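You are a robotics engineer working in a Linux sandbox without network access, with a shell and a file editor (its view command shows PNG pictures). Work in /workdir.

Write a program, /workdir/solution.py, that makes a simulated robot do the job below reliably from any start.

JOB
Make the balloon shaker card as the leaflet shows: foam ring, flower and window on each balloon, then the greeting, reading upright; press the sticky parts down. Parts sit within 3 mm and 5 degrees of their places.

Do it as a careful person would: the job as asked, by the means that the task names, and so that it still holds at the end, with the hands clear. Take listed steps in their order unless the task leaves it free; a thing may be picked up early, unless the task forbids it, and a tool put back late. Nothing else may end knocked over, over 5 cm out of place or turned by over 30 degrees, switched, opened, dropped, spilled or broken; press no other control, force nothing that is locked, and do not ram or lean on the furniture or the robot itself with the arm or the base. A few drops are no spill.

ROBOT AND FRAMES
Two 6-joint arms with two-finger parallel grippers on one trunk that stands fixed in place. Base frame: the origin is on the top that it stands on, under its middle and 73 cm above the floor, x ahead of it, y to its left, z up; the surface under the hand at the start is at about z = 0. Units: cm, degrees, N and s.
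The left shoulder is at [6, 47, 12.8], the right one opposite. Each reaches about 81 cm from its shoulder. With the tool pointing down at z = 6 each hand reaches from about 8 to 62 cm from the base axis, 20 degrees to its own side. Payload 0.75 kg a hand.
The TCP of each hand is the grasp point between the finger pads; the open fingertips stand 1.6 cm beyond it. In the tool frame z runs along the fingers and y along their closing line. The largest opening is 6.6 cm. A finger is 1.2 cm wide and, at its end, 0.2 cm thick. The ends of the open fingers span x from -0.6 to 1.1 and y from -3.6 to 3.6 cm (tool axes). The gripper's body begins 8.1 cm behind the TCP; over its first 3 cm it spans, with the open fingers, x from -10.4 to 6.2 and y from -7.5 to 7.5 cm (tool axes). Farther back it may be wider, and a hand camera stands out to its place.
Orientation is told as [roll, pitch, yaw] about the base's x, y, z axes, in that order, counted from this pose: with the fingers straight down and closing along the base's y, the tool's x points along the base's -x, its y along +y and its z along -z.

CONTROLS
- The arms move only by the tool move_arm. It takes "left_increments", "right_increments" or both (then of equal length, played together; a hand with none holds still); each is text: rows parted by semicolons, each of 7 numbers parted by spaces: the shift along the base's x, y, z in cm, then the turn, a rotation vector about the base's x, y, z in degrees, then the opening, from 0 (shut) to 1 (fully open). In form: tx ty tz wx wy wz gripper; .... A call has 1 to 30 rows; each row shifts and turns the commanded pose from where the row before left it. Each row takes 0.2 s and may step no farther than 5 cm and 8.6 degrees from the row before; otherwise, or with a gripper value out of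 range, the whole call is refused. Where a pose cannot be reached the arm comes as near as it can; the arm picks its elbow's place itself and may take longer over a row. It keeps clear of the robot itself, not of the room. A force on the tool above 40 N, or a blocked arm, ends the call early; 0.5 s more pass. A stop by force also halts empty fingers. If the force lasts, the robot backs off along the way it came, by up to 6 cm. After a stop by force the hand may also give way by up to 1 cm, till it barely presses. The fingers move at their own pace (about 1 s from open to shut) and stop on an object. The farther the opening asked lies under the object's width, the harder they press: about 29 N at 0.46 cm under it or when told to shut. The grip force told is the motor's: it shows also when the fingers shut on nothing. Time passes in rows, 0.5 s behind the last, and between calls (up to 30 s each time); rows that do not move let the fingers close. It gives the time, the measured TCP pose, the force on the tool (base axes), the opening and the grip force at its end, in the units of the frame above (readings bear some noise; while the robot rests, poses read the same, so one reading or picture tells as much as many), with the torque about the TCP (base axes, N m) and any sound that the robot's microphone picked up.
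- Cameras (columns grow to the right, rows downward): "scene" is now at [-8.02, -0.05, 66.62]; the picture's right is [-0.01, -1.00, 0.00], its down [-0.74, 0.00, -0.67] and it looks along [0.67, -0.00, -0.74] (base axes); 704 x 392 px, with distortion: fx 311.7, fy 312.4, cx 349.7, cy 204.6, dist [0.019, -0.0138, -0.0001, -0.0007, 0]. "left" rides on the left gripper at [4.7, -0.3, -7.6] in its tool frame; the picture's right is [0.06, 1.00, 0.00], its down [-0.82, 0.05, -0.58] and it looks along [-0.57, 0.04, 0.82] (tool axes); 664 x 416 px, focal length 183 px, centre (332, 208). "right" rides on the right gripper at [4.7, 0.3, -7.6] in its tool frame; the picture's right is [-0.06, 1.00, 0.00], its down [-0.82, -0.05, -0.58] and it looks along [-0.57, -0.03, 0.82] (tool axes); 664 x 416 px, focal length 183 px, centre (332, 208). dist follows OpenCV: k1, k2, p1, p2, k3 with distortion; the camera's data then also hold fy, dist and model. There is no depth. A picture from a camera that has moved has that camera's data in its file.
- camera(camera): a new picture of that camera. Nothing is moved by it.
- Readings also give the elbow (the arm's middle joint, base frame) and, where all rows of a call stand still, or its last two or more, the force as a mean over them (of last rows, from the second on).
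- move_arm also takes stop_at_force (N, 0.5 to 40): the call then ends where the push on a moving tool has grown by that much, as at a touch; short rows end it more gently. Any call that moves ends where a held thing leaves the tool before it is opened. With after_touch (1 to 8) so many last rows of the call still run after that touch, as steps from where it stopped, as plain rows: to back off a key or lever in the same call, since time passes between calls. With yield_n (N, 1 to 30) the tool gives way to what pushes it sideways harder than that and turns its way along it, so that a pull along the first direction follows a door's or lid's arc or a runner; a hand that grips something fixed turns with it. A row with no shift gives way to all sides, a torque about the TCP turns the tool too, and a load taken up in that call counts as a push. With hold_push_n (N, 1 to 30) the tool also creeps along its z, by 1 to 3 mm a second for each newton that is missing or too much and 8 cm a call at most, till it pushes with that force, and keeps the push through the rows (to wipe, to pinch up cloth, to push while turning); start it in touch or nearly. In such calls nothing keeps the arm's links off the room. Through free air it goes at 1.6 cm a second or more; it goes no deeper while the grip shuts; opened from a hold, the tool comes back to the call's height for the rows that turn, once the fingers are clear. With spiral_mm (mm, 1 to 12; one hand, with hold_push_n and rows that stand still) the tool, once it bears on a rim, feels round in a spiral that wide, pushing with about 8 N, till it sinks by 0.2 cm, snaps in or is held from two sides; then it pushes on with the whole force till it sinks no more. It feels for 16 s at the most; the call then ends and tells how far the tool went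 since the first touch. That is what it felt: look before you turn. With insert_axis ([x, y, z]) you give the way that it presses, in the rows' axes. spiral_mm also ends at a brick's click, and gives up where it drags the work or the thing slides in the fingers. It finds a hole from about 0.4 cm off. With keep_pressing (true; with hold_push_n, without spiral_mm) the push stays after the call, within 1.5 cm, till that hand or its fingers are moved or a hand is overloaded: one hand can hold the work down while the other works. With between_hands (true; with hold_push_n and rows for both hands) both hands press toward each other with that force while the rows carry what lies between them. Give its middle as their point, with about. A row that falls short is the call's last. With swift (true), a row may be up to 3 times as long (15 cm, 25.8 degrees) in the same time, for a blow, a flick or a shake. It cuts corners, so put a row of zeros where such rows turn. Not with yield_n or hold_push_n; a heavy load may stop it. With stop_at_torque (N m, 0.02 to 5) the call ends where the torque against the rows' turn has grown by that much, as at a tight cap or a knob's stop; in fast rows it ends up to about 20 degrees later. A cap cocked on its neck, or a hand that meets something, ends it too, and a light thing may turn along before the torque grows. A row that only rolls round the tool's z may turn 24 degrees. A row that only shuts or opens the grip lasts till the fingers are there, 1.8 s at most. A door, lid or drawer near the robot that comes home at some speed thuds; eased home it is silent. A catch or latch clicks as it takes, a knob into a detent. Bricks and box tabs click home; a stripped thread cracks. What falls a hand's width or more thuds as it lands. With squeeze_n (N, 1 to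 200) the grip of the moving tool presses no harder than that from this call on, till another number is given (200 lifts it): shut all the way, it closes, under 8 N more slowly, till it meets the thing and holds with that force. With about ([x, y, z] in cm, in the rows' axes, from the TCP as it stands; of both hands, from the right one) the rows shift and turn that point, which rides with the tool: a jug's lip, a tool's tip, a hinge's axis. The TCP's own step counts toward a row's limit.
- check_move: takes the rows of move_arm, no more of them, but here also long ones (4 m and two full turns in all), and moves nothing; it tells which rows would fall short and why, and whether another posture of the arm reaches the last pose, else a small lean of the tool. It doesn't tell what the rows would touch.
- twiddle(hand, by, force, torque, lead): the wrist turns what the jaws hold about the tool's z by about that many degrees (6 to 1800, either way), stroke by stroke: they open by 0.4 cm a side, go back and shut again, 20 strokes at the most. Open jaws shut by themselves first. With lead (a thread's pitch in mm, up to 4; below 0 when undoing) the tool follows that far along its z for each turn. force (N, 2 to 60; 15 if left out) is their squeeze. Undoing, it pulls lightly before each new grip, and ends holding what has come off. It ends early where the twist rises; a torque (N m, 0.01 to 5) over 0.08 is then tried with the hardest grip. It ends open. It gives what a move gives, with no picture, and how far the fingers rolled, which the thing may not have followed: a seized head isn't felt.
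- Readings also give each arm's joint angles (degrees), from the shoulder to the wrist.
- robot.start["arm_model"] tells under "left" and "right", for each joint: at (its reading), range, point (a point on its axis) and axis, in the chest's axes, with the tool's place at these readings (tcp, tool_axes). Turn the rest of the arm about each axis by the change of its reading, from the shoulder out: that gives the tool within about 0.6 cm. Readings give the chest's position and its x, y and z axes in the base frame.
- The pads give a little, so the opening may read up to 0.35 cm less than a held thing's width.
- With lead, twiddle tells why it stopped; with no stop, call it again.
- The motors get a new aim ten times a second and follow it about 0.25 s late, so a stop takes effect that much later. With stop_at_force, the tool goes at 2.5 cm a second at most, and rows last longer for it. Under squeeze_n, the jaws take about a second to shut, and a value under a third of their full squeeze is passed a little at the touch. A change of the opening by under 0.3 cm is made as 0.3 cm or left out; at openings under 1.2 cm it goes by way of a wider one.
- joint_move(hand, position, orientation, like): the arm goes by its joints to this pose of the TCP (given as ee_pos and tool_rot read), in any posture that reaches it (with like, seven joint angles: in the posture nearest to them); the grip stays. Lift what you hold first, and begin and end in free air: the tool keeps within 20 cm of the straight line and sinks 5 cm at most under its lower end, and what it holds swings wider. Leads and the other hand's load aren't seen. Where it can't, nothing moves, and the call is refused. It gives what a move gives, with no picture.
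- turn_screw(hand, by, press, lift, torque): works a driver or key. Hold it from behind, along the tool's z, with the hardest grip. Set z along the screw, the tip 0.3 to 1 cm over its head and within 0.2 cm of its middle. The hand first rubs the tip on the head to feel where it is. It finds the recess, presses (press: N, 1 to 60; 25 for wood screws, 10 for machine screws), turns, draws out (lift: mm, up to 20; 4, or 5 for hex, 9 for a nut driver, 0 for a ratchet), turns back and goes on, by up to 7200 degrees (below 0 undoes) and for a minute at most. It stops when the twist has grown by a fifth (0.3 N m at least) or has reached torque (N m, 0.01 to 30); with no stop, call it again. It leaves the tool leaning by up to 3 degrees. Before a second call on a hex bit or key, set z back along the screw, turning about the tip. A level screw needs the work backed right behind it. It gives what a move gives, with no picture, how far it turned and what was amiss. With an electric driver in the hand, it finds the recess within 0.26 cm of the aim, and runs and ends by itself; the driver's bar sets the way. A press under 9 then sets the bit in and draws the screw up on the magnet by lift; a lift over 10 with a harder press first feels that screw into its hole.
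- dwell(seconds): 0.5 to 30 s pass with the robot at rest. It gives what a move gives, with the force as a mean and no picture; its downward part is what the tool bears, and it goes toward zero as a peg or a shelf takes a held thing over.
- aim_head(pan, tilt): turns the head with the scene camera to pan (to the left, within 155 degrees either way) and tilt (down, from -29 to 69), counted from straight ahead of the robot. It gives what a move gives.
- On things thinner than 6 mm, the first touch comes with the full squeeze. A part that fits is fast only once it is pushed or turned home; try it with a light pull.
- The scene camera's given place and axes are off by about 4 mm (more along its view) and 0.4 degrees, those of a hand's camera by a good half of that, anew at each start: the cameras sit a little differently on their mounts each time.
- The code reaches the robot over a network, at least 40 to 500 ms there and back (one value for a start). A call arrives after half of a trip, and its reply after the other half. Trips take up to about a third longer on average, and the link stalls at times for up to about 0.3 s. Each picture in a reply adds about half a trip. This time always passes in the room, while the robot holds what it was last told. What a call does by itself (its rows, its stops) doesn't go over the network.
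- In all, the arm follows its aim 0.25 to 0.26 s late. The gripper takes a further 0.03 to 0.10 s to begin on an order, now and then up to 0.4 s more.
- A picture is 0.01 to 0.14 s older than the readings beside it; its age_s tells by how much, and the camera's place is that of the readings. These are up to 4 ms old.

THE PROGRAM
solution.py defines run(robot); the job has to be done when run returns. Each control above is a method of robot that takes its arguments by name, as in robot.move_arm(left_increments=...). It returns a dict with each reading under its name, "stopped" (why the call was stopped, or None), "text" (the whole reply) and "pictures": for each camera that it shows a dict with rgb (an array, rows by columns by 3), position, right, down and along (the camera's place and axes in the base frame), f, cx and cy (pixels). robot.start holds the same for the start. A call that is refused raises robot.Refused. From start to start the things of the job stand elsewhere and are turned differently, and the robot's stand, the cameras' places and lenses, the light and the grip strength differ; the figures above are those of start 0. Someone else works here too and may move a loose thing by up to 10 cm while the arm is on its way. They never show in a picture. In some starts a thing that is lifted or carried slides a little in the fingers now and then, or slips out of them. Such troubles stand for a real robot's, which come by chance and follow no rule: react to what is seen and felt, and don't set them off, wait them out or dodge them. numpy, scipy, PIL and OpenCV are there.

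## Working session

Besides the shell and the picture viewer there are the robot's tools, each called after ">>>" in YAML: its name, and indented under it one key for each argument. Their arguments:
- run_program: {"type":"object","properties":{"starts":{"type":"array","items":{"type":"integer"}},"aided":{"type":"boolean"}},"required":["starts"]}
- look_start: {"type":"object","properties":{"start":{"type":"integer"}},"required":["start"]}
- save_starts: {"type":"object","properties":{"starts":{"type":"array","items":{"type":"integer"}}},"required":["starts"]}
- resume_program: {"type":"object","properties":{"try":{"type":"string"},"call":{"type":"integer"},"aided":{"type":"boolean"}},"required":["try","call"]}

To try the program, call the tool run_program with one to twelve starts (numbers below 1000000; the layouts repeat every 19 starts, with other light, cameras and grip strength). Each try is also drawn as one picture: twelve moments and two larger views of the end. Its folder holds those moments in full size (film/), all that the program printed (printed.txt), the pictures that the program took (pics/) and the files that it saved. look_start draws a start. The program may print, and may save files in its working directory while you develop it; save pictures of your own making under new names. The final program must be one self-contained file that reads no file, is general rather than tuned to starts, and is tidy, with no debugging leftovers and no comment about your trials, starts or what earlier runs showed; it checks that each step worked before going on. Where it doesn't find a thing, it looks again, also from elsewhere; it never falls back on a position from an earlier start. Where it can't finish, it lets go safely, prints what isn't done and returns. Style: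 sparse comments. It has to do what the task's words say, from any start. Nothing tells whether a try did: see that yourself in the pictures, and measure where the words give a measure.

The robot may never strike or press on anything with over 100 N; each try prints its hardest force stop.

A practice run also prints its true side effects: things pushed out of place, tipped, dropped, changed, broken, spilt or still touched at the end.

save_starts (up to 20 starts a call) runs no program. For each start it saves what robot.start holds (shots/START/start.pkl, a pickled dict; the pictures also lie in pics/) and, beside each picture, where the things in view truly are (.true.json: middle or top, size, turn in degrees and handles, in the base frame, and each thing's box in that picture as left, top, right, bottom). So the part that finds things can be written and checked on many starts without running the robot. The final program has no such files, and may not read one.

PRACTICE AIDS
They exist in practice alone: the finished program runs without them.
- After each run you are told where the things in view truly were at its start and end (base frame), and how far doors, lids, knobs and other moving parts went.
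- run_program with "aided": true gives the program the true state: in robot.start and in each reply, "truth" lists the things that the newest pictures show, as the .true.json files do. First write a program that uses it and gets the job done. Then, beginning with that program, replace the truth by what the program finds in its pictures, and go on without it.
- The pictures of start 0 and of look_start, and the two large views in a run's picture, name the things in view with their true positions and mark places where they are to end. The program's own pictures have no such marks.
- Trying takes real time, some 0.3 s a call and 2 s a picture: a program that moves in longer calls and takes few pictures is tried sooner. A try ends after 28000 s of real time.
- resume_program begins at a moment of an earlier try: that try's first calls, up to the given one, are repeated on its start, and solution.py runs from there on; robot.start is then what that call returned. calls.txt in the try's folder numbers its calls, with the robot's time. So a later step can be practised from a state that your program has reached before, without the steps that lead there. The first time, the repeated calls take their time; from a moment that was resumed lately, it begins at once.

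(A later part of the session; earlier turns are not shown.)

```bash
cd /workdir/dev; wc -l src/*.py; cat src/a_geom.py src/b_kit.py src/c_vision.py
```

```text
  100 src/a_geom.py
   86 src/b_kit.py
  227 src/c_vision.py
   92 src/d_board.py
  177 src/e_arm.py
  131 src/f_hand.py
  188 src/g_job.py
   18 src/z_dev.py
 1019 total
"""Makes the balloon shaker card: foam rings, flowers, windows, then the greeting.

Lengths are in cm, angles in degrees, forces in N. Poses are 4 x 4 matrices, in the board frame
(under the middle of the cutting mat) unless they belong to an arm.
"""
from dataclasses import dataclass
from itertools import product

import cv2
import numpy as np
from scipy.ndimage import gaussian_filter1d
from scipy.spatial.transform import Rotation


class Trouble(Exception):
    """A step did not work."""


class Slip(Trouble):
    """The fingers felt their load go."""


# ---------------------------------------------------------------- geometry

UP = np.array([0.0, 0.0, 1.0])
inv = np.linalg.inv
norm = np.linalg.norm


def turn(rotvec):
    return Rotation.from_rotvec(rotvec, degrees=True).as_matrix()


def pose(rot=np.eye(3), pos=(0, 0, 0)):
    out = np.eye(4)
    out[:3, :3], out[:3, 3] = rot, pos
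    return out


def flat(pos, yaw=0.0):
    return pose(turn(UP * yaw), pos)


def yaw_of(frame):
    return np.degrees(np.arctan2(-frame[0, 1], frame[1, 1]))


def tilt_of(frame):
    return np.degrees(np.arccos(min(abs(frame[2, 2]), 1.0)))


def apply(frame, points):
    return np.asarray(points) @ frame[:3, :3].T + frame[:3, 3]


def nudge(frame, step):
    """Shifts a frame by step[:3] and turns it in place by step[3:]."""
    return pose(turn(step[3:]) @ frame[:3, :3], frame[:3, 3] + step[:3])


def raised(frame, by):
    return pose(frame[:3, :3], frame[:3, 3] + UP * by)


def at_height(frame, z):
    return raised(frame, z - frame[2, 3])


def gap(goal, frame):
    rotvec = Rotation.from_matrix(goal[:3, :3] @ frame[:3, :3].T).as_rotvec(degrees=True)
    return np.r_[goal[:3, 3] - frame[:3, 3], rotvec]


def wrap(angle, period=360.0):
    return (angle + period / 2) % period - period / 2


# An outline is an array of point pairs: a point on an edge and one just ahead, counterclockwise.

def segment(a, b, step=0.5, trim=0.0):
    a, b = np.array(a, float), np.array(b, float)
    length = norm(b - a)
    count = max(2, round((length - 2 * trim) / step))
    along = trim + (np.arange(count) + 0.5) / count * (length - 2 * trim)
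    return a + (along[:, None] + [0, 0.01])[..., None] * (b - a) / length


def rectangle(half, z=0.0, step=0.5, trim=0.0):
    corners = [(half[0] * i, half[1] * j, z) for i, j in ((1, -1), (1, 1), (-1, 1), (-1, -1), (1, -1))]
    return np.concatenate([segment(a, b, step, trim) for a, b in zip(corners, corners[1:])])


def arc(radius, centre=(0, 0, 0), start=0.0, end=360.0, count=72):
    angle = np.radians(start + (np.arange(count)[:, None] + 0.5) / count * (end - start) + [0, 0.3])
    return np.stack([np.cos(angle), np.sin(angle), 0 * angle], -1) * radius + centre


def petals(radius):
    petal = arc(0.3 * radius, (0.7 * radius, 0, 0), -70, 70, 9)
    return np.concatenate([apply(flat((0, 0, 0), angle), petal) for angle in range(0, 360, 45)])


# ---------------------------------------------------------------- the kit

MAT_Z, CARD_Z, STAND_Z = 1.7, 1.8, 2.6
MAT_HALF = np.array([12.0, 37.0])
CARD_HALF = np.array([6.35, 8.9])
GRID = 2.5
RING_THICK = 0.5
WHITE = (0.09, -0.05)


@dataclass(eq=False)
class Part:
    """A flat part. Its pose is that of its underside's middle; place is where it belongs on the card."""
    name: str
    kind: str
    half: float
    hole: float
    thick: float
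    tint: tuple  # log red/green and log blue/green, against the mat's colour
    place: tuple
    half_length: float = 0.0
    pose: np.ndarray = None

    @property
    def reach(self):
        return max(self.half, self.half_length)

    @property
    def period(self):
        """The turn after which the part looks the same; None if it is round."""
        return {"flower": 45.0, "greeting": 360.0}.get(self.kind)

    def outline(self):
        if self.kind == "greeting":
            return rectangle((self.half, self.half_length), step=0.2, trim=0.1)
        if self.kind == "flower":
            return petals(self.half)
        return np.concatenate([arc(self.half), arc(self.hole)[:, ::-1]])

    def depth(self, xy):
        """How far points lie outside the part's coloured face."""
        if self.kind == "greeting":
            return (np.abs(xy) - (self.half, self.half_length)).max(-1)
        radius = norm(xy, axis=-1)
        return np.maximum(radius - self.half * (0.93 if self.kind == "flower" else 1), self.hole - radius)

    def likeness(self, rgb):
        """From 0 to 1: how much of the part's colour there is in balanced pixels."""
        logs = np.log(rgb + 10)
        tint, own = logs[..., ::2] - logs[..., 1:2], np.array(self.tint, np.float32)
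        if self.kind == "ring":
            return np.exp(-np.square(tint - own).sum(-1) / (2 * 0.06 ** 2))
        along, aside = tint @ own / (own @ own), tint @ (own[::-1] * [-1, 1]) / (own @ own)
        return np.clip(1.3 * (along - 1.5 * np.abs(aside)) - 0.1, 0, 1).astype(np.float32)


def kit():
    """The parts, in the leaflet's order."""
    pink, teal, orange = (2.0, 5.3), (2.9, -0.7), (1.5, -5.8)
    return [
        Part("large ring", "ring", 2.8, 2.26, RING_THICK, WHITE, (*pink, 0)),
        Part("medium ring", "ring", 2.4, 1.86, RING_THICK, WHITE, (*teal, 0)),
        Part("small ring", "ring", 2.0, 1.46, RING_THICK, WHITE, (*orange, 0)),
        Part("gold flower", "flower", 1.6, 0.53, 0.3, (0.31, -1.2), (*pink, 0)),
        Part("purple flower", "flower", 1.25, 0.42, 0.3, (0.47, 0.62), (*teal, 0)),
        Part("red flower", "flower", 0.9, 0.3, 0.3, (1.1, 0.05), (*orange, 0)),
        Part("pink window", "window", 2.9, 2.24, 0.12, (0.8, 0.33), (*pink, RING_THICK)),
        Part("teal window", "window", 2.5, 1.85, 0.12, (-0.85, 0.0), (*teal, RING_THICK)),
        Part("orange window", "window", 2.1, 1.43, 0.12, (0.57, -0.85), (*orange, RING_THICK)),
        Part("greeting", "greeting", 0.9, 0.0, 0.3, (-0.12, 0.52), (-4.4, 0.0, 0), half_length=4.2),
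    ]


def grid_lines():
    x, y = MAT_HALF - 1
    xs = np.r_[-x, np.arange(-(x // GRID), x // GRID + 1) * GRID, x]
    ys = np.r_[-y, np.arange(-(y // GRID), y // GRID + 1) * GRID, y]
    return np.concatenate([segment((v, -y, MAT_Z), (v, y, MAT_Z), 0.62) for v in xs] +
                          [segment((-x, v, MAT_Z), (x, v, MAT_Z), 0.62) for v in ys])


MAT_GRID = grid_lines()
MAT_RIM = rectangle(MAT_HALF, MAT_Z, 0.6)
CARD_RIM = rectangle(CARD_HALF, 0.0, 0.3, 0.3)


# ---------------------------------------------------------------- vision

def camera_pose(picture):
    axes = np.transpose([picture["right"], picture["down"], picture["along"]])
    return pose(Rotation.from_matrix(axes).as_matrix(), picture["position"])


class View:
    """A picture, with its camera's pose in the board frame."""

    def __init__(self, picture, camera):
        self.rgb = np.asarray(picture["rgb"], np.float32)
        self.focal = np.array([picture["f"], picture.get("fy", picture["f"])])
        self.centre = np.array([picture["cx"], picture["cy"]]) - 0.5
        self.dist = picture.get("dist")
        self.camera = camera
        self.free = np.ones(self.rgb.shape[:2], np.uint8)

    def project(self, points, camera=None):
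        camera = self.camera if camera is None else camera
        local = (points - camera[:3, 3]) @ camera[:3, :3]
        xy = local[..., :2] / np.maximum(local[..., 2:], 0.05)
        if self.dist is not None:
            r2 = np.minimum((xy ** 2).sum(-1, keepdims=True), 3.0)
            xy = xy * (1 + self.dist[0] * r2 + self.dist[1] * r2 ** 2)
        return xy * self.focal + self.centre

    def sample(self, uv, image=None):
        image = self.rgb if image is None else image
        grid = np.clip(uv, -9, 9999).astype(np.float32).reshape(len(uv), -1, 2)
        return cv2.remap(image, grid, None, cv2.INTER_LINEAR).reshape(uv.shape[:-1] + image.shape[2:])

    def sees(self, uv):
        return self.sample(uv, self.free) > 0

    def hide(self, points, margin=3):
        outline = np.clip(self.project(points), -5000, 5000).astype(np.int32)
        cv2.fillPoly(self.free, [outline], 0)
        cv2.polylines(self.free, [outline], True, 0, 2 * margin)

    def balance(self, points):
        """Scales the colours so that the mat at these points is mid grey."""
        uv = self.project(points)
        seen = self.sample(uv)[self.sees(uv)]
        if len(seen) > 10:
            self.rgb = self.rgb * (130 / (np.median(seen, axis=0) + 1))

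    def match(self, measure, depth, centre, span, size, scale, yaws=(0.0,)):
        """Slides a shape over a level plane; returns its best pose and how far it stands out there."""
        band = 0.25 + 1.5 / scale
        rim = int((size + band) * scale)
        x, y = (np.arange(-n, n + 1) / scale for n in (np.multiply(span, scale).astype(int) + rim))
        points = np.stack(np.meshgrid(x, y, [0], indexing="ij"), -1)[:, :, 0] + centre
        uv = self.project(points)
        seen = self.sees(uv).astype(np.float32)
        image = measure(self.sample(uv)) * seen
        stencil = np.stack(np.mgrid[-rim:rim + 1, -rim:rim + 1], -1) / scale
        best, found = -1.0, flat(centre)
        for yaw in yaws:
            outside = depth(stencil @ turn(UP * yaw)[:2, :2])
            score = 0
            for sign, mask in ((1, (outside < 0) & (outside > -2 * band)), (-1, (outside > 0.1) & (outside < band))):
                mask = mask.astype(np.float32) / np.float32(mask.sum())
                total, cover = (cv2.matchTemplate(layer, mask, cv2.TM_CCORR) for layer in (image, seen))
                score = score + np.where(cover > 0.5, sign * total / np.maximum(cover, 0.5), -1)
            i, j = np.unravel_index(score.argmax(), score.shape)
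            if score[i, j] > best:
                best, found = score[i, j], flat(points[i + rim, j + rim], yaw)
        return found, float(best)

    def seek(self, uv, reach, respond):
        """Looks across each point of a projected outline for the peak of respond(colour profile)."""
        tangent = uv[:, 1] - uv[:, 0]
        tangent /= norm(tangent, axis=1, keepdims=True) + 1e-9
        normal = tangent[:, ::-1] * [-1, 1]
        offsets = np.arange(-2 * reach - 8, 2 * reach + 9) / 2
        across = uv[:, :1] + offsets[:, None] * normal[:, None]
        profile = sum(self.sample(across + k * tangent[:, None]) for k in (-1, 0, 1)) / 3
        free = cv2.erode(self.sample(across, self.free), np.ones((1, 7), np.uint8))
        response = (respond(profile) * free)[:, 7:-7]
        best = response[:, 1:-1].argmax(1) + 1
        a, b, c = (response[np.arange(len(uv)), best + k] for k in (-1, 0, 1))
        peak = (b >= a) & (b >= c) & (a > 0) & (c > 0)
        offset = offsets[7:-7][best] + 0.25 * (a - c) / np.minimum(a - 2 * b + c, -1e-6) * peak
        return normal, offset, np.clip(b, 0, 1) * peak


def slope(signal, sigma=1.5):
    return gaussian_filter1d(signal, sigma, axis=1, order=1) * sigma * 2.5


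def ridge(signal):
    middle = gaussian_filter1d(signal, 1.3, axis=1)
    left, right = np.roll(middle, 5, 1), np.roll(middle, -5, 1)
    return middle - (left + right) / 2 - np.abs(left - right) * 0.3


def soft(response, half):
    response = np.maximum(response, 0)
    return response / (response + half)


def blueness(rgb):
    return np.log((rgb[..., 2] + 10) / (rgb[..., 0] + 10))


def lightness(rgb):
    return np.log(np.clip(rgb.mean(-1), 100, 220))


def mat_rim(profile):
    return soft(-slope(blueness(profile), 2.0) - 0.15, 0.4)


def bright_rim(profile):
    grey = profile.mean(-1)
    return soft(-slope(grey) / (gaussian_filter1d(grey, 4, axis=1) + 10) - 0.1, 0.4)


def dark_rim(profile):
    grey = profile.mean(-1)
    return soft(slope(grey) / (gaussian_filter1d(grey, 4, axis=1) + 10) - 0.1, 0.4)


def light_line(profile):
    grey = profile.mean(-1)
    return soft(ridge(grey) / (gaussian_filter1d(grey, 6, axis=1) + 10) - 0.015, 0.06)


def dark_line(profile):
    grey = profile.mean(-1)
    return soft(ridge(-grey) / (gaussian_filter1d(grey, 6, axis=1) + 10) - 0.015, 0.06)


def align(view, features, prior, reaches):
    """Fits a small motion so that outlines fall on their edges in the picture.

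    A feature is (outline, respond, place), where place(points, step) projects points under the motion;
    prior is the motion's expected size. Returns the motion and, for each feature, how many of its points
    were in view and how many found their edge.
    """
    step = np.zeros(len(prior))
    stiffness = np.diag(1 / np.square(prior))
    seen, found = np.zeros((2, len(features)))
    for reach in reaches:
        rows = []
        for index, (outline, respond, place) in enumerate(features):
            uv = place(outline, step)
            keep = view.sees(uv[:, 0]) if len(uv) else []
            seen[index] = np.sum(keep)
            if seen[index]:
                normal, offset, weight = view.seek(uv[keep], reach, respond)
                moved = [place(outline[keep, 0], step + 0.01 * e) - uv[keep, 0] for e in np.eye(len(step))]
                jacobian = (np.array(moved) * normal).sum(-1).T / 0.01
                rows.append(np.column_stack([jacobian, offset, weight, np.full(len(offset), index)]))
        if not rows:
            break
        rows = np.concatenate(rows)
        jacobian, (offset, weight, owner) = rows[:, :-3], rows[:, -3:].T
        change = np.zeros(len(step))
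        for scale in np.geomspace(reach / 2, max(reach / 8, 0.35), 8):
            w = weight / (1 + ((offset - jacobian @ change) / scale) ** 2) ** 2
            change = np.linalg.solve(jacobian.T @ (jacobian * w[:, None]) + stiffness,
                                     jacobian.T @ (w * offset) - stiffness @ step)
        step += change
        hits = (np.abs(offset - jacobian @ change) < 0.7) & (weight > 0.15)
        found = np.bincount(owner[hits].astype(int), minlength=len(features))
    return step, seen, found


def fit_part(view, part, guess, prior, reaches=(5, 3, 2, 2), squash=1.0):
    """Refines a part's pose on its silhouette; also returns the share of the outline that fits."""
    def colour_edge(profile):
        logs = np.log(profile + 10)
        change = norm(slope(logs[..., ::2] - logs[..., 1:2]), axis=-1)
        like = gaussian_filter1d(part.likeness(profile), 1.0, axis=1)
        inside, outside = np.roll(like, 3, 1), np.roll(like, -4, 1)
        if part.kind == "ring":
            change += 0.15 * np.abs(slope(logs.mean(-1)))
            return soft(change - 0.015, 0.05) * soft(inside + 0.1 - 0.6 * outside, 0.2)
        return soft(change - 0.015, 0.25) * soft(inside - 0.7 * outside, 0.1)

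    def place(points, step):
        return view.project(apply(nudge(guess, step), points))

    bottom = part.outline() * [1, squash, 1]
    top = bottom + UP * part.thick
    outward = np.cross(bottom[:, 1] - bottom[:, 0], UP) / norm(bottom[:, 1] - bottom[:, 0], axis=1)[:, None]
    sight = apply(inv(guess), view.camera[:3, 3]) - bottom[:, 0]
    wall = (sight * outward).sum(-1) / norm(sight, axis=1)
    features = [(np.where(wall[:, None, None] > 0, bottom, top), colour_edge, place)]
    if part.kind == "ring":
        features.append((top[wall > 0.25], bright_rim, place))
    step, seen, found = align(view, features, prior, reaches)
    return nudge(guess, step), found[0] / max(seen[0], 0.4 * len(top))


def find_part(view, part, centre, span, scale, yaws=None):
    """Searches around centre for a part that lies level; returns its rough pose and a score."""
    if part.kind != "greeting":
        yaws = (0.0,)
    elif yaws is None:
        yaws = np.arange(-90.0, 90.0, 6.0)
    size = np.hypot(part.half, part.half_length)
    top, score = view.match(part.likeness, part.depth, centre + UP * part.thick * 0.6, span, size, scale, yaws)
    return raised(top, -part.thick * 0.6), score


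def petal_turn(view, part, guess):
    """The turn that takes a flower's guessed pose onto its petals."""
    rim = arc(0.93 * part.half, UP * part.thick * 0.6, count=96)[:, 0]
    uv = view.project(apply(guess, rim))
    like = part.likeness(view.sample(uv))
    seen = view.sees(uv)
    wave = ((like - (like * seen).sum() / max(seen.sum(), 1)) * seen * np.exp(8j * np.arctan2(rim[:, 1], rim[:, 0])))
    return np.angle(wave.sum(), deg=True) / 8


def reads_upright(view, part):
    """Tells by the gap between the words, which lies before the middle, which way the greeting reads."""
    x, y = np.meshgrid(np.linspace(-0.25, 0.25, 7), np.linspace(-1.2, 1.2, 49))
    points = apply(part.pose, np.stack([x, y, np.full_like(x, part.thick)], -1))
    ink = gaussian_filter1d(view.sample(view.project(points))[..., 0].mean(1), 2.0)
    log("ink", ink)
    return y[ink.argmin(), 0] > 0
```

```bash
cd /workdir/dev; cat src/d_board.py src/e_arm.py
```

```text
class Board:
    """The cutting mat in the base frame, with the card and the parts on it."""

    def __init__(self):
        self.frame = np.eye(4)
        self.card = None
        self.parts = kit()

    def home(self, part):
        return self.card @ pose(pos=part.place)

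    def on_card(self, points, margin=0.0):
        return (np.abs(apply(inv(self.card), points)[..., :2]) < CARD_HALF + margin).all(-1)

    def find(self, picture):
        """Finds the mat and the card in a picture of the scene camera; returns that view."""
        def box(half):
            return lambda xy: (np.abs(xy) - half).max(-1)

        view = View(picture, camera_pose(picture))
        if self.card is None:
            mat, score = view.match(blueness, box(MAT_HALF), np.array([35, 0, MAT_Z]), (20, 30), norm(MAT_HALF), 1.0,
                                    np.arange(-45.0, 46.0, 1.5))
            self.frame = at_height(mat, 0)
        camera = inv(self.frame) @ view.camera
        rim = MAT_RIM, mat_rim, lambda points, step: view.project(points, nudge(camera, step))
        step, seen, found = align(view, [rim], [1, 1, 0.5, 0.3, 0.3, 1], [8, 4, 2, 2])
        log("mat", step, seen, found)
        if found[0] < 0.35 * len(MAT_RIM):
            raise Trouble("the cutting mat is not in sight")
        view.camera = nudge(camera, step)
        if self.card is None:
            frame = camera_pose(picture) @ inv(view.camera)
            self.frame = flat(apply(frame, UP * MAT_Z) * [1, 1, 0], yaw_of(frame))
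        view.balance(MAT_GRID[:, 0] + [0.9, 0.9, 0])

        card, score = view.match(lightness, box(CARD_HALF), UP * CARD_Z, MAT_HALF - 5, norm(CARD_HALF), 3.0,
                                 np.arange(-90.0, 90.0, 3.0))
        rim = CARD_RIM, bright_rim, lambda points, step: view.project(apply(nudge(card, step), points))
        step, seen, found = align(view, [rim], [0.5, 0.5, 0.01, 0.01, 0.01, 2], [3, 2, 2])
        log("card", score, card[:2, 3], yaw_of(card), step, seen, found)
        if found[0] < 0.4 * len(CARD_RIM):
            raise Trouble("the card is not in sight")
        if self.card is None:
            self.card = max((nudge(card, step) @ flat((0, 0, 0), yaw) for yaw in (0, 180)),
                            key=lambda way: self.pinkness(view, way))
        else:
            card = nudge(card, step)
            self.card = flat(card[:3, 3], yaw_of(self.card) + wrap(yaw_of(card) - yaw_of(self.card), 180))
        return view

    def pinkness(self, view, card):
        largest = self.parts[0]
        logs = np.log(view.sample(view.project(apply(card, arc(largest.half / 2, largest.place)[:, 0]))) + 10)
        return np.median(logs[:, 0] - logs[:, 1])

    def track(self, view):
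        """Corrects a hand camera's pose on the mat's grid and rim, and the card's pose with it."""
        def fit(camera, wide):
            def on_mat(points, step):
                return view.project(points, nudge(camera, step[:6]))

            def on_card(points, step):
                return on_mat(apply(self.card @ flat((*step[6:8], 0), step[8]), points), step)

            def near(outline, distance):
                return outline[norm(outline[:, 0] - camera[:3, 3], axis=1) < distance]

            prior = [0.8, 0.8, 0.8, 3, 3, 3]
            if wide:
                features = [(near(MAT_RIM, 60), mat_rim, on_mat), (CARD_RIM, bright_rim, on_card)]
                step, _, _ = align(view, features, prior + [0.01] * 3, [30, 20, 10, 5, 3])
                return fit(nudge(camera, step[:6]), False)
            grid = near(MAT_GRID[~self.on_card(MAT_GRID[:, 0], 0.6)], 2.2 * (camera[2, 3] - MAT_Z))
            features = [(grid, light_line, on_mat), (near(MAT_RIM, 40), mat_rim, on_mat),
                        (CARD_RIM, bright_rim, on_card)]
            step, seen, found = align(view, features, prior + [0.03, 0.03, 0.15], [7, 4, 2, 2])
            return found.sum(), nudge(camera, step[:6]), step[6:], seen, found

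        support, camera, shift, seen, found = max((fit(view.camera, wide) for wide in (False, True)),
                                                  key=lambda result: result[0])
        log("track", seen, found, shift)
        if support < max(60, 0.25 * seen.sum()):
            raise Trouble("the hand camera has lost the mat")
        view.camera = camera
        if found[2] > 50 and norm(camera[:3, 3] - self.card[:3, 3]) < 22:
            self.card = self.card @ flat((*shift[:2], 0), shift[2])
        points = MAT_GRID[:, 0] + [0.9, 0.9, 0]
        view.balance(points[~self.on_card(points, 1.0) & (norm(points - camera[:3, 3], axis=1) < 25)])
        return found[2] / max(seen[2], 1)


# ---------------------------------------------------------------- arms

DOWN = np.diag([-1.0, 1.0, -1.0])
TIP = pose(pos=(0.25, 0.0, 1.6))  # middle of the fingertips' ends in the tool frame
MAX_OPENING = 6.6
JOINTS = [0, 1, 3, 4, 5, 6]
JOINT_PLAY = np.array([0.14, 0.85, 0.33, 0.12, 0.17, 0.11])  # half the dead band that friction leaves
JOINT_SCATTER = np.array([0.06, 0.13, 0.2, 0.11, 0.2, 0.1])
JOINT_STIFFNESS = np.array([7.0, 7.0, 8.0, 3.0, 3.0, 3.0])  # N cm per square degree
SHOULDER = [1]
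LEVEL_JOINTS = [0, 3, 4, 5]  # these hardly change the fingertips' height


def level(pos, yaw, lean=0.0):
    """A pose of the fingertips: pointing down, leaning outward about their closing line."""
    return pose(turn(UP * yaw) @ turn([0, -lean, 0]) @ DOWN, pos)


def eased(count):
    return 1 - np.linspace(1, 0, count + 1)[1:] ** 1.4


class Chain:
    """Kinematics of one arm, from its joints to the fingertips."""

    def __init__(self, model, chest):
        self.at = np.array(model["at"])[JOINTS]
        self.range = np.array(model["range"])[JOINTS]
        self.points = apply(chest, np.array(model["point"])[JOINTS])
        axes = np.array(model["axis"])[JOINTS] @ chest[:3, :3].T
        self.axes = axes / norm(axes, axis=1, keepdims=True)
        tool = pose(Rotation.from_matrix(np.transpose(model["tool_axes"])).as_matrix(), model["tcp"])
        self.end = chest @ tool @ TIP

    def forward(self, q):
        frame, axes, points = np.eye(4), [], []
        for rot, axis, point in zip(turn(self.axes * (q - self.at)[:, None]), self.axes, self.points):
            axes.append(frame[:3, :3] @ axis)
            points.append(apply(frame, point))
            frame = frame @ pose(rot, point - rot @ point)
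        end = frame @ self.end
        return end, np.vstack([np.radians(np.cross(axes, end[:3, 3] - points).T), np.transpose(axes)])

    def inverse(self, goal, q):
        for _ in range(30):
            end, jacobian = self.forward(q)
            change = np.linalg.solve(jacobian.T @ jacobian + 1e-5 * np.eye(6), jacobian.T @ gap(goal, end))
            q = q + change / max(1.0, np.abs(change).max() / 15)
            if np.abs(change).max() < 1e-3:
                break
        return q

    def reaches(self, goal, q):
        """Whether a pose can be had with the elbow well bent and no joint near its stop."""
        q = self.inverse(goal, q)
        return (norm(gap(goal, self.forward(q)[0])) < 0.05 and q[2] > 44
                and (np.abs(q - self.range.mean(1)) < np.diff(self.range)[:, 0] / 2 - 5).all())


class Arm:
    """Moves the fingertips by the arm's readings, leading each joint by the play that its friction leaves."""

    def __init__(self, robot, side):
        self.robot, self.side = robot, side
        start = robot.start
        self.chain = Chain(start["arm_model"][side], pose(np.transpose(start["chest axes"]), start["chest position"]))
        self.read(start)
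        self.aim = self.end
        self.grip = min(self.width / MAX_OPENING, 1.0)
        self.bands = np.column_stack([np.zeros(6), JOINT_PLAY])
        self.doubt = np.array([np.diag([0.3 + play, 0.2 * play]) ** 2 for play in JOINT_PLAY])

    def read(self, reply):
        rot = Rotation.from_euler("xyz", reply[self.side + "_tool_rot"], degrees=True).as_matrix() @ DOWN
        self.end = pose(rot, reply[self.side + "_ee_pos"]) @ TIP
        q = np.array(reply[self.side + "_joint angles"])[JOINTS]
        end, jacobian = self.chain.forward(q)
        weight = jacobian.T / np.square([0.02, 0.02, 0.02, 0.08, 0.08, 0.08])
        self.q = q + np.linalg.solve(weight @ jacobian + np.eye(6) / 0.06 ** 2, weight @ gap(self.end, end))
        self.width = reply[self.side + "_gripper_width"]
        self.force = np.array(reply.get(self.side + "_mean force", reply[self.side + "_wrist_force"]))

    def send(self, aims, **options):
        rows = []
        for aim in aims:
            step = gap(aim @ inv(TIP), self.aim @ inv(TIP))
            count = int(max(norm(step[:3]) / 4.9, norm(step[3:]) / 8.4)) + 1
            rows += [" ".join(f"{v:.4f}" for v in (*step / count, self.grip))] * count
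            self.aim = aim
        for first in range(0, len(rows), 30):
            reply = self.robot.move_arm(**{self.side + "_increments": ";".join(rows[first:first + 30])}, **options)
            self.read(reply)
            log("move", self.side, self.aim, reply)
            if reply["stopped"]:
                self.aim = self.end
                raise (Slip if "held thing" in reply["stopped"] else Trouble)(reply["stopped"])

    def swing(self, goal):
        """Moves by the joints to a pose in free air, after which the commanded pose is known exactly."""
        tool = goal @ inv(TIP)
        angles = Rotation.from_matrix(tool[:3, :3] @ DOWN).as_euler("xyz", degrees=True)
        like = np.insert(self.chain.inverse(goal, self.q), 2, 0.0)
        self.read(self.robot.joint_move(hand=self.side, position=tool[:3, 3].tolist(), orientation=angles.tolist(),
                                        like=like.tolist()))
        self.aim = goal

    def band(self, q):
        """Middle and half width of each joint's dead band; the shoulder's grows with its load."""
        return self.bands[:, 0], self.bands[:, 1] + 0.6 * np.sin(np.radians(q[1])) * np.eye(6)[1]

    def follow(self, path, free=True):
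        """Runs the joints through a path and leaves them free of strain; in free air it learns their play."""
        start, last = self.q, self.chain.inverse(self.aim, self.q)
        ways = np.sign(np.diff(path, axis=0, prepend=[start]))
        middle, half = self.band(start)
        aims = list(np.linspace(last, start + middle + ways[0] * half * 0.9, 4)[1:])
        for q, way in zip(path, ways):
            middle, half = self.band(q)
            aims.append(q + middle + way * half)
        aims += [aims[-1], aims[-1], q + middle]
        moving = ways.any(0)
        self.send([self.chain.forward(np.where(moving, aim, last))[0] for aim in aims])
        log("learn", self.side, start, q, self.q, way, aims[-2] - self.q, self.bands.copy(), None, free)
        self.doubt += np.diag([0.008, 0.003]) ** 2 * (np.abs(q - start).max() + 3) ** 2
        for j in np.flatnonzero(moving & free):
            row = np.array([1, way[j]])
            gain = self.doubt[j] @ row / (row @ self.doubt[j] @ row + JOINT_SCATTER[j] ** 2)
            self.bands[j] += gain * np.clip(q[j] - self.q[j], -1.5, 1.5)
            self.doubt[j] -= np.outer(gain, row @ self.doubt[j])
        self.bands[:, 0] += 0.5 * (q - self.q) * (~moving & free)

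    def move(self, goal, speed):
        """Goes along a straight line, at speed cm a row."""
        q, path = self.q, []
        origin, total = self.chain.forward(q)[0], gap(goal, self.end)
        for share in eased(int(max(norm(total[:3]) / speed, norm(total[3:]) / 7) * 1.4) + 3):
            q = self.chain.inverse(nudge(origin, total * share), q)
            path.append(q)
        if norm(gap(nudge(origin, total), self.chain.forward(q)[0])) > 0.5:
            raise Trouble(f"the {self.side} arm cannot reach that far")
        self.follow(np.array(path))

    def trim(self, step, joints, free=True):
        """Makes a short step with those of the joints whose help outweighs their scatter."""
        tolerance = np.array([0.05, 0.05, 0.1, 1.5, 1.5, 0.6])
        jacobian, step = self.chain.forward(self.q)[1] / tolerance[:, None], step / tolerance
        options = []
        for mask in list(product((False, True), repeat=len(joints)))[1:]:
            chosen, change = np.compress(mask, joints), np.zeros(6)
            change[chosen] = np.linalg.lstsq(jacobian[:, chosen], step, rcond=None)[0]
            scatter = np.square(jacobian * JOINT_SCATTER)[:, chosen].sum()
            options.append((np.square(step - jacobian @ change).sum() + 0.5 * scatter, change))
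        change = min(options, key=lambda option: option[0])[1]
        self.follow(self.q + np.outer(eased(3 + int(np.abs(change).max() * 1.5)), change), free)

    def shoulder_step(self, rise):
        """How the fingertips move when the shoulder alone raises them by so much."""
        column = self.chain.forward(self.q)[1][:, SHOULDER[0]]
        return column * rise / column[2]

    def bear(self, q, forces):
        """Pushes straight down from the joint angles q, with about these forces in turn."""
        levers = -self.chain.forward(q)[1][2]
        middle, half = self.band(q)
        slack = np.sign(levers) * half * (np.abs(levers) > 0.15)
        leads = [levers * force / JOINT_STIFFNESS + slack * min(force / 3, 1) for force in forces]
        self.send([self.chain.forward(q + middle + lead)[0] for lead in leads])

    def set_opening(self, width, squeeze=200):
        self.grip = min(width / MAX_OPENING, 1.0)
        aim = self.aim
        try:
            self.send([aim] * 2, squeeze_n=squeeze)
        except Slip:
            self.send([aim])
```

```bash
cd /workdir/dev; cat src/f_hand.py src/g_job.py src/z_dev.py; cat ev.py ov.py; ls; ls ../runs
```

```text
TRAVEL_Z = 6.0
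FINGER_SHADE = np.array([(0.49, 0, 0), (1.3, 1.94, -4), (1.3, 30, -4), (-9, 30, -7), (-9, 0, -7),
                         (-2.6, 0.3, -6), (-0.49, 0, 0)])


def finger_edges(width):
    edge = np.concatenate([segment((1.04, 1.36, -2.69), (0.49, 0.168, 0), 0.2, 0.3),
                           segment((0.49, 0, 0), (-0.49, 0, 0), 0.07, 0.15),
                           segment((-0.49, 0, 0), (-1.45, 0.268, -2.69), 0.2, 0.3)]) + [0, width / 2, 0]
    return np.concatenate([edge, edge[:, ::-1] * [1, -1, 1]])


class Hand(Arm):
    """An arm guided by its camera, which tells how far the fingertips truly are from their reading."""

    def __init__(self, robot, side, board):
        super().__init__(robot, side)
        self.board = board
        self.outward = 1 if side == "left" else -1
        self.rest = level((30, 40 * self.outward, 24), -45 * self.outward)
        self.rest_q = self.chain.inverse(self.rest, self.q)
        self.parked = False
        self.error = np.zeros(6)
        self.mount = inv(self.end) @ camera_pose(robot.start["pictures"][side])
        self.calibrated = False
        self.load = None
        self.held = None

    @property
    def tip(self):
        return nudge(inv(self.board.frame) @ self.end, self.error)

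    def reading_for(self, tip):
        return self.board.frame @ nudge(tip, -self.error)

    def reaches(self, tip):
        return all(self.chain.reaches(self.reading_for(at_height(tip, z)), self.rest_q) for z in (tip[2, 3], TRAVEL_Z))

    def go(self, tip, speed=3.0):
        self.move(self.reading_for(tip), speed)

    def rise(self, z=TRAVEL_Z):
        if self.tip[2, 3] < z - 0.7:
            self.go(at_height(self.tip, z), speed=0.8)

    def park(self):
        if not self.parked:
            if self.end[2, 3] < 18:
                self.rise()
                self.move(nudge(at_height(self.end, 14), np.r_[-2, 6 * self.outward, 0, 0, 0, 0]), 3.0)
            self.swing(self.rest)
            self.parked = True

    def travel(self, tip):
        """Goes over the things on the board to a place above tip."""
        if self.parked:
            self.parked = False
            self.go(nudge(at_height(tip, 12), np.r_[-1, 4 * self.outward, 0, 0, 0, 0]), speed=4.0)
            if not self.calibrated:
                self.calibrate()
        self.rise()
        self.go(at_height(tip, TRAVEL_Z))

    def picture(self):
        reply = self.robot.camera(camera=self.side)
        self.truth = reply.get("truth")  # dev
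        return reply["pictures"][self.side]

    def calibrate(self):
        """Finds where the camera sits on the hand, from the outline of the open fingers."""
        self.set_opening(MAX_OPENING)
        view = View(self.picture(), self.mount)
        edges = finger_edges(self.width), dark_rim, lambda points, step: view.project(points, nudge(self.mount, step))
        step, seen, found = align(view, [edges], [0.3, 0.3, 0.3, 0.25, 0.25, 0.25], [24, 16, 8, 4, 2, 2])
        log("calib", self.side, step, seen, found)
        if found[0] < 0.7 * seen[0]:
            raise Trouble(f"the {self.side} camera does not show the fingers clearly")
        self.mount, self.calibrated = nudge(self.mount, step), True
        self.track(view)

    def look(self):
        return self.track(View(self.picture(), self.mount))

    def track(self, view):
        view.camera = self.tip @ self.mount
        for side in (1, -1):
            view.hide(apply(self.tip, (FINGER_SHADE + [0, self.width / 2, 0]) * [1, side, 1]))
        free = view.free.copy()
        if self.load:
            view.hide(apply(self.tip @ self.held, self.load.outline()[:72 if self.load.hole else None, 0]), 6)
        log("pre", self.side, view.rgb.astype(np.uint8), view.camera, self.mount, self.width, self.truth, self.board.card, self.load and self.load.name, self.held)
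        self.card_seen = self.board.track(view)
        view.free = free
        self.error = gap(view.camera @ inv(self.mount), inv(self.board.frame) @ self.end)
        log("look", self.side, self.tip, self.error, self.board.card)
        return view

    def miss(self, goal):
        """The way to a pose, as a step in the base frame."""
        return (gap(goal, self.tip).reshape(2, 3) @ self.board.frame[:3, :3].T).ravel()

    def aside(self, goal):
        """The way to a pose that is left once the shoulder has seen to the height."""
        miss = self.miss(goal)
        return miss - self.shoulder_step(miss[2]), -miss[2]

    def settle(self, goal, width, height, floor=None):
        """Brings the fingertips within width and height of goal, with something under them at floor.

        The shoulder sees to the height and the other joints to the rest, which is always put right first.
        """
        for attempt in range(16):
            aside, above = self.aside(goal)
            log("say", "  settle", aside, above)
            room = np.inf if floor is None else above + floor
            if (norm(aside[:2]) > width + 0.15 * max(above - 0.3, 0) or abs(aside[5]) > 1.0) and room > 0.08 and attempt < 12:
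                self.trim(aside, LEVEL_JOINTS)
            elif above > height or above < -height and floor is None:
                drop = above - 0.25 if above > 0.6 and floor is not None else above
                self.trim(self.shoulder_step(-drop), SHOULDER, free=room - drop > 0.1)
                if room < 0.35 and self.aside(goal)[1] > above - 0.02:
                    break
            else:
                break
        return norm(self.aside(goal)[0][:2])

    def hover(self, goal, height):
        """The pose from which the shoulder alone lowers the fingertips onto goal."""
        return nudge(goal, (self.shoulder_step(height).reshape(2, 3) @ self.board.frame[:3, :3]).ravel())


# ---------------------------------------------------------------- the job

GRIP_HEIGHT = {"ring": 0.15, "flower": 0.07, "window": -0.17, "greeting": 0.07}  # fingertips over the underside
SQUEEZE = 4.0
RING_SQUASH = 0.3
PRESS_FORCE = 18.0
PLACE_TOLERANCE, TURN_TOLERANCE = 0.24, 4.0
FLAT = 0.01  # prior for what is known not to change


def grasp(frame, yaw, lean, height):
    """The fingertips' pose on a part; leaning fingers hold it near their lowest corners."""
    return level(frame[:3, 3] + UP * height, yaw, lean) @ pose(pos=(-0.35 * min(lean / 20, 1), 0, 0))


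class Job:
    def __init__(self, robot):
        self.robot = robot
        self.board = Board()
        self.hands = [Hand(robot, side, self.board) for side in ("left", "right")]
        self.done = []

    def use(self, hand):
        for other in self.hands:
            if other is not hand:
                other.park()

    def survey(self, parts):
        """Finds the board and these parts with the scene camera."""
        self.use(None)
        missing = "the board"
        for pan, tilt in ((0, 58), (18, 52), (-18, 52), (0, 45)):
            self.robot.aim_head(pan=pan, tilt=tilt)
            try:
                view = self.board.find(self.robot.camera(camera="scene")["pictures"]["scene"])
            except Trouble:
                continue
            for part in parts:
                found, score = find_part(view, part, UP * STAND_Z, MAT_HALF + 8, 5.0)
                log("say", "survey", part.name, found[:3, 3], score)
                part.pose = found if score > 0.17 else None
            parts = [part for part in parts if part.pose is None]
            if not parts:
                return
            missing = ", ".join(part.name for part in parts)
        raise Trouble(f"cannot find {missing}")

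    def by_distance(self, part):
        where = apply(self.board.frame, part.pose[:3, 3])
        return sorted(self.hands, key=lambda hand: norm(where - hand.chain.points[0]))

    def twist(self, part):
        """The turn that the part needs on its way to the card."""
        return wrap(yaw_of(self.board.card) - yaw_of(part.pose), part.period) if part.period else 0.0

    def plan(self, part):
        """Picks the hand, its yaw at the card and its lean, with the fingers clear of the next balloons."""
        home, twist, card_yaw = self.board.home(part), self.twist(part), yaw_of(self.board.card)
        angles = (90, -90) if part.kind == "greeting" else (67.5, 90, 45)
        for lean, angle, hand in product(range(0, 36, 4), angles, self.by_distance(part)):
            yaw = -hand.outward * angle
            ends = grasp(home, card_yaw + yaw, lean, 0), grasp(part.pose, card_yaw + yaw - twist, lean, 0)
            if all(map(hand.reaches, ends)):
                log("say", "plan", part.name, hand.side, yaw, lean)
                return hand, yaw, lean
        raise Trouble(f"no hand can take the {part.name} to its place")

    def locate(self, view, part, span):
        """Measures a part that lies near its last known pose."""
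        yaws = yaw_of(part.pose) + np.arange(-12.0, 13.0, 4.0)
        guess, score = find_part(view, part, part.pose[:3, 3], (span, span), 10.0, yaws)
        if part.kind == "flower":
            guess = guess @ flat((0, 0, 0), petal_turn(view, part, guess))
        fitted, share = fit_part(view, part, guess, [0.3, 0.3, FLAT, FLAT, FLAT, 5])
        log("part", part.name, "lie", fitted, score, share)
        if share < 0.25 or score < 0.15:
            raise Trouble(f"the {part.name} is not where it was")
        part.pose = fitted

    def inspect_load(self, hand):
        """Measures how the part sits between the fingers."""
        view, part = hand.look(), hand.load
        guess = hand.tip @ hand.held
        squash = min(hand.width / (2 * part.half), 1.0) if part.kind == "ring" else 1.0
        prior = [0.3, 0.3, 0.1, 2, 2, 5 if part.period else FLAT]
        fitted, share = fit_part(view, part, guess, prior, (8, 5, 3, 2, 2), squash)
        log("part", part.name, "held", fitted, 0, share)
        if share < 0.25:
            raise Trouble(f"the {part.name} is not in the hand")
        hand.held, part.pose = inv(hand.tip) @ fitted, fitted

    def pick(self, part):
        hand, yaw, lean = self.plan(part)

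        def goal():
            return grasp(part.pose, yaw_of(self.board.card) + yaw - self.twist(part), lean, GRIP_HEIGHT[part.kind])

        self.use(hand)
        hand.travel(goal())
        hand.set_opening(2 * part.half + 1.2)
        view = hand.look()
        self.locate(view, part, 2.0)
        if part.kind == "greeting":
            log("say", "upright", reads_upright(view, part))
        hand.go(hand.hover(goal(), 1.0), speed=1.0)
        self.locate(hand.look(), part, 0.5)
        hand.settle(goal(), 0.1, 0.09)

        hand.set_opening(2 * part.half - RING_SQUASH if part.kind == "ring" else 0, SQUEEZE)
        log("say", "closed", hand.width)
        if not part.period:
            part.pose = flat(part.pose[:3, 3], yaw_of(hand.tip))
        hand.load, hand.held = part, inv(hand.tip) @ raised(part.pose, 0.12 * (part.kind == "ring"))
        hand.held[1, 3] = 0
        if abs(hand.width - 2 * part.half) > 0.5:
            raise Trouble(f"the fingers have missed the {part.name}")
        hand.rise()
        self.inspect_load(hand)
        return hand, yaw, lean

    def place(self, part, hand, yaw, lean):
        def goal():
            home = self.board.home(part)
            tip = level((0, 0, 0), yaw_of(self.board.card) + yaw, lean)
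            if part.period:
                tip = flat((0, 0, 0), wrap(yaw_of(home) - yaw_of(tip @ hand.held), part.period)) @ tip
            tip[:3, 3] = home[:3, 3] - (tip @ hand.held)[:3, 3]
            floor = CARD_Z + (RING_THICK - 0.18 if part.kind == "flower" else 0)
            return raised(tip, max(floor - apply(tip, (0.49, 0, 0))[2], 0))

        hand.travel(goal())
        self.inspect_load(hand)
        hand.go(hand.hover(goal(), 1.1), speed=1.0)
        hand.settle(hand.hover(goal(), 0.55), 0.12, 0.2, floor=0.55)
        self.inspect_load(hand)
        hand.settle(hand.hover(goal(), 0.13), 0.07, 0.1, floor=0.13)
        log("say", "down", hand.aside(goal()))
        part.pose = at_height(flat((hand.tip @ hand.held)[:3, 3], yaw_of(hand.tip @ hand.held)), self.board.home(part)[2, 3])
        hand.set_opening(2 * part.half + (0.2 if part.kind == "flower" else 0.7))
        hand.load = None
        hand.rise(4.5)
        self.locate(hand.look(), part, 0.6)
        log("say", "PLACED", part.name, self.offset(part))

    def offset(self, part):
        """How far the part lies from its place, and by how much it is turned."""
        return norm((part.pose - self.board.home(part))[:2, 3]), abs(self.twist(part))

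    def press(self, part):
        """Presses a part down at four spots, with the fingertips on the foam."""
        card_yaw = yaw_of(self.board.card)
        hand = self.by_distance(part)[0]
        if part.kind == "greeting":
            strokes = [(0, 6.2), (0, 2.0)]
        else:
            across = 2 * part.hole + 0.3
            strokes = [(-90 * hand.outward, across), (0, across)]
        self.use(hand)
        for yaw, opening in strokes:
            def goal():
                return level(part.pose[:3, 3] + UP * part.thick, card_yaw + yaw)

            if hand.parked or norm((hand.tip - goal())[:2, 3]) > 2:
                hand.travel(goal())
            hand.go(hand.hover(goal(), 1.5), speed=1.5)
            hand.set_opening(opening)
            self.locate(hand.look(), part, 0.5)
            hand.settle(hand.hover(goal(), 0.1), 0.1, 0.1, floor=0.1)
            q, t0 = hand.q, hand.tip
            effort = PRESS_FORCE - 4
            hand.bear(q, [*np.linspace(0, effort, 7), *[effort] * 7])
            log("say", "PRESS", part.name, hand.force, gap(hand.tip, t0), hand.tip[:3, 3] - goal()[:3, 3])
            hand.bear(q, np.linspace(effort, 0, 4))
            hand.rise(4.2)

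    def run(self):
        self.survey(self.board.parts)
        for part in self.board.parts:
            self.place(part, *self.pick(part))
            if part.kind != "flower":
                self.press(part)
        self.use(None)


def run(robot):
    Job(robot).run()


import pickle, traceback
LOG = []
np.set_printoptions(precision=2, suppress=True, linewidth=200)
def log(*a):
    LOG.append(a)
    if a[0] == 'say': OUT.append(' '.join(fmt(x) for x in a[1:]))
OUT = []
def fmt(x): return ' '.join(map(fmt, x)) if isinstance(x, tuple) else f'{x:.2f}' if isinstance(x, float) else str(x)
real_run = run
def run(robot):
    try:
        real_run(robot)
    except Exception:
        OUT.append(traceback.format_exc()); print(OUT[-1][-600:])
    finally:
        pickle.dump(LOG, open('log.pkl', 'wb')); open('say.txt', 'w').write('\n'.join(OUT) + '\n')
import pickle,sys,numpy as np
np.set_printoptions(precision=2,suppress=True,linewidth=200)
def tname(T,name):
    w=name.split();key={'ring':'ring','flower':'flower','window':'window','greeting':'greeting'}[w[-1]]
    t=[t for t in T or [] if key in t['name'] and (len(w)==1 or w[0] in t['name'])];return t[0] if t else None
def by_of(s): return -9.5 if s%19 in(3,17,18) else -4.5 if s%19 in(4,5,8,10,15) else .5
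if __name__=='__main__':
  run=sys.argv[1];L=pickle.load(open(f'../runs/{run}/log.pkl','rb'));B=np.array([32,by_of(int(run.split('start')[1])),0]);n=-1
  for l in L:
    if l[0]=='pre': T=l[6];n+=1
    if l[0]=='track': tr=l
    if l[0]=='look': lk=l
    if l[0]=='part':
        t=tname(T,l[1]);P=l[3];s=''
        if t:
            c=np.array(t['centre'])-B;th=t['size'][2]
            s=f"err {P[:3,3]+P[:3,2]*th/2-c} tilt {t['tilt']}/{np.degrees(np.arccos(min(1,P[2,2]))):.0f} yaw {t['yaw']+90}/{np.degrees(np.arctan2(-P[0,1],P[1,1])):.0f}"
        print(n,l[1],l[2],P[:3,3],s,f'sc {l[4]:.2f} sh {l[5]:.2f}',tr[2],'card',lk[4][:2,3])
import pickle,sys
def log(*a): pass
for f in('a_geom','b_kit','c_vision','d_board'): exec(open(f'src/{f}.py').read())
K={p.name:p for p in kit()}
def looks(run):
    out=[]
    for l in pickle.load(open(f'../runs/{run}/log.pkl','rb')):
        if l[0]=='pre': out.append(dict(side=l[1],rgb=l[2],cam0=l[3],cam=l[3],mount=l[4],w=l[5],truth=l[6],card=l[7],load=l[8],held=l[9],parts=[]))
        if l[0]=='look': out[-1]['cam']=l[2]@out[-1]['mount']
        if l[0]=='part': out[-1]['parts'].append(l[1:])
    return out
if __name__=='__main__':
  ims=[];run=None
  for a in sys.argv[1:]:
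    if 'start' in a: L=looks(a);continue
    l=L[int(a)];v=View(dict(rgb=l['rgb'],f=183,cx=332,cy=208),l['cam']);S=3;x0,y0=257,110
    im=cv2.resize(l['rgb'][y0:y0+135,x0:x0+150,::-1],None,fx=S,fy=S,interpolation=cv2.INTER_CUBIC)
    for name,kind,P,sc,sh in l['parts']:
        p=K[name];sq=min(l['w']/2/p.half,1) if kind=='held' and p.kind=='ring' else 1
        o=p.outline()*[1,sq,1];out=np.cross(o[:,1]-o[:,0],UP);o[((apply(inv(P),v.camera[:3,3])-o[:,0])*out).sum(-1)<0]+=UP*p.thick
        for u in (v.project(apply(P,o[::2,0]))-[x0,y0]+.5)*S-.5: cv2.circle(im,tuple(np.round(u).astype(int)),1,(0,255,0),-1)
        cv2.putText(im,f'{a} {name} {kind} {sc:.2f} {sh:.2f}',(4,14),0,.5,(0,255,255),1)
    ims.append(im)
  while len(ims)%3: ims.append(ims[0]*0)
  cv2.imwrite('/tmp/m.png',np.vstack([np.hstack(ims[i:i+3]) for i in range(0,len(ims),3)]))
an1.py
an10.py
an2.py
an3.py
an4.py
an5.py
an6.py
an7.py
an8.py
an9.py
arm.py
card.npy
col.py
devlog.py
ev.py
exp1.py
exp2.py
exp3.py
exp4.py
fing.py
hand0.py
kin.py
lk.py
mont.py
mos.py
ov.py
parts.npy
rect0.py
rect1.py
src
t_scene.py
trk.py
views.pkl
vis.py
002_start3
003_start3
004_start3
005_start0
006_start1
006_start17
006_start4
007_start2
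007_start5
008_start2
009_start2
010_start1
011_start1
012_start1
012_start6
013_start3
014_start3
015_start3
015_start6
```

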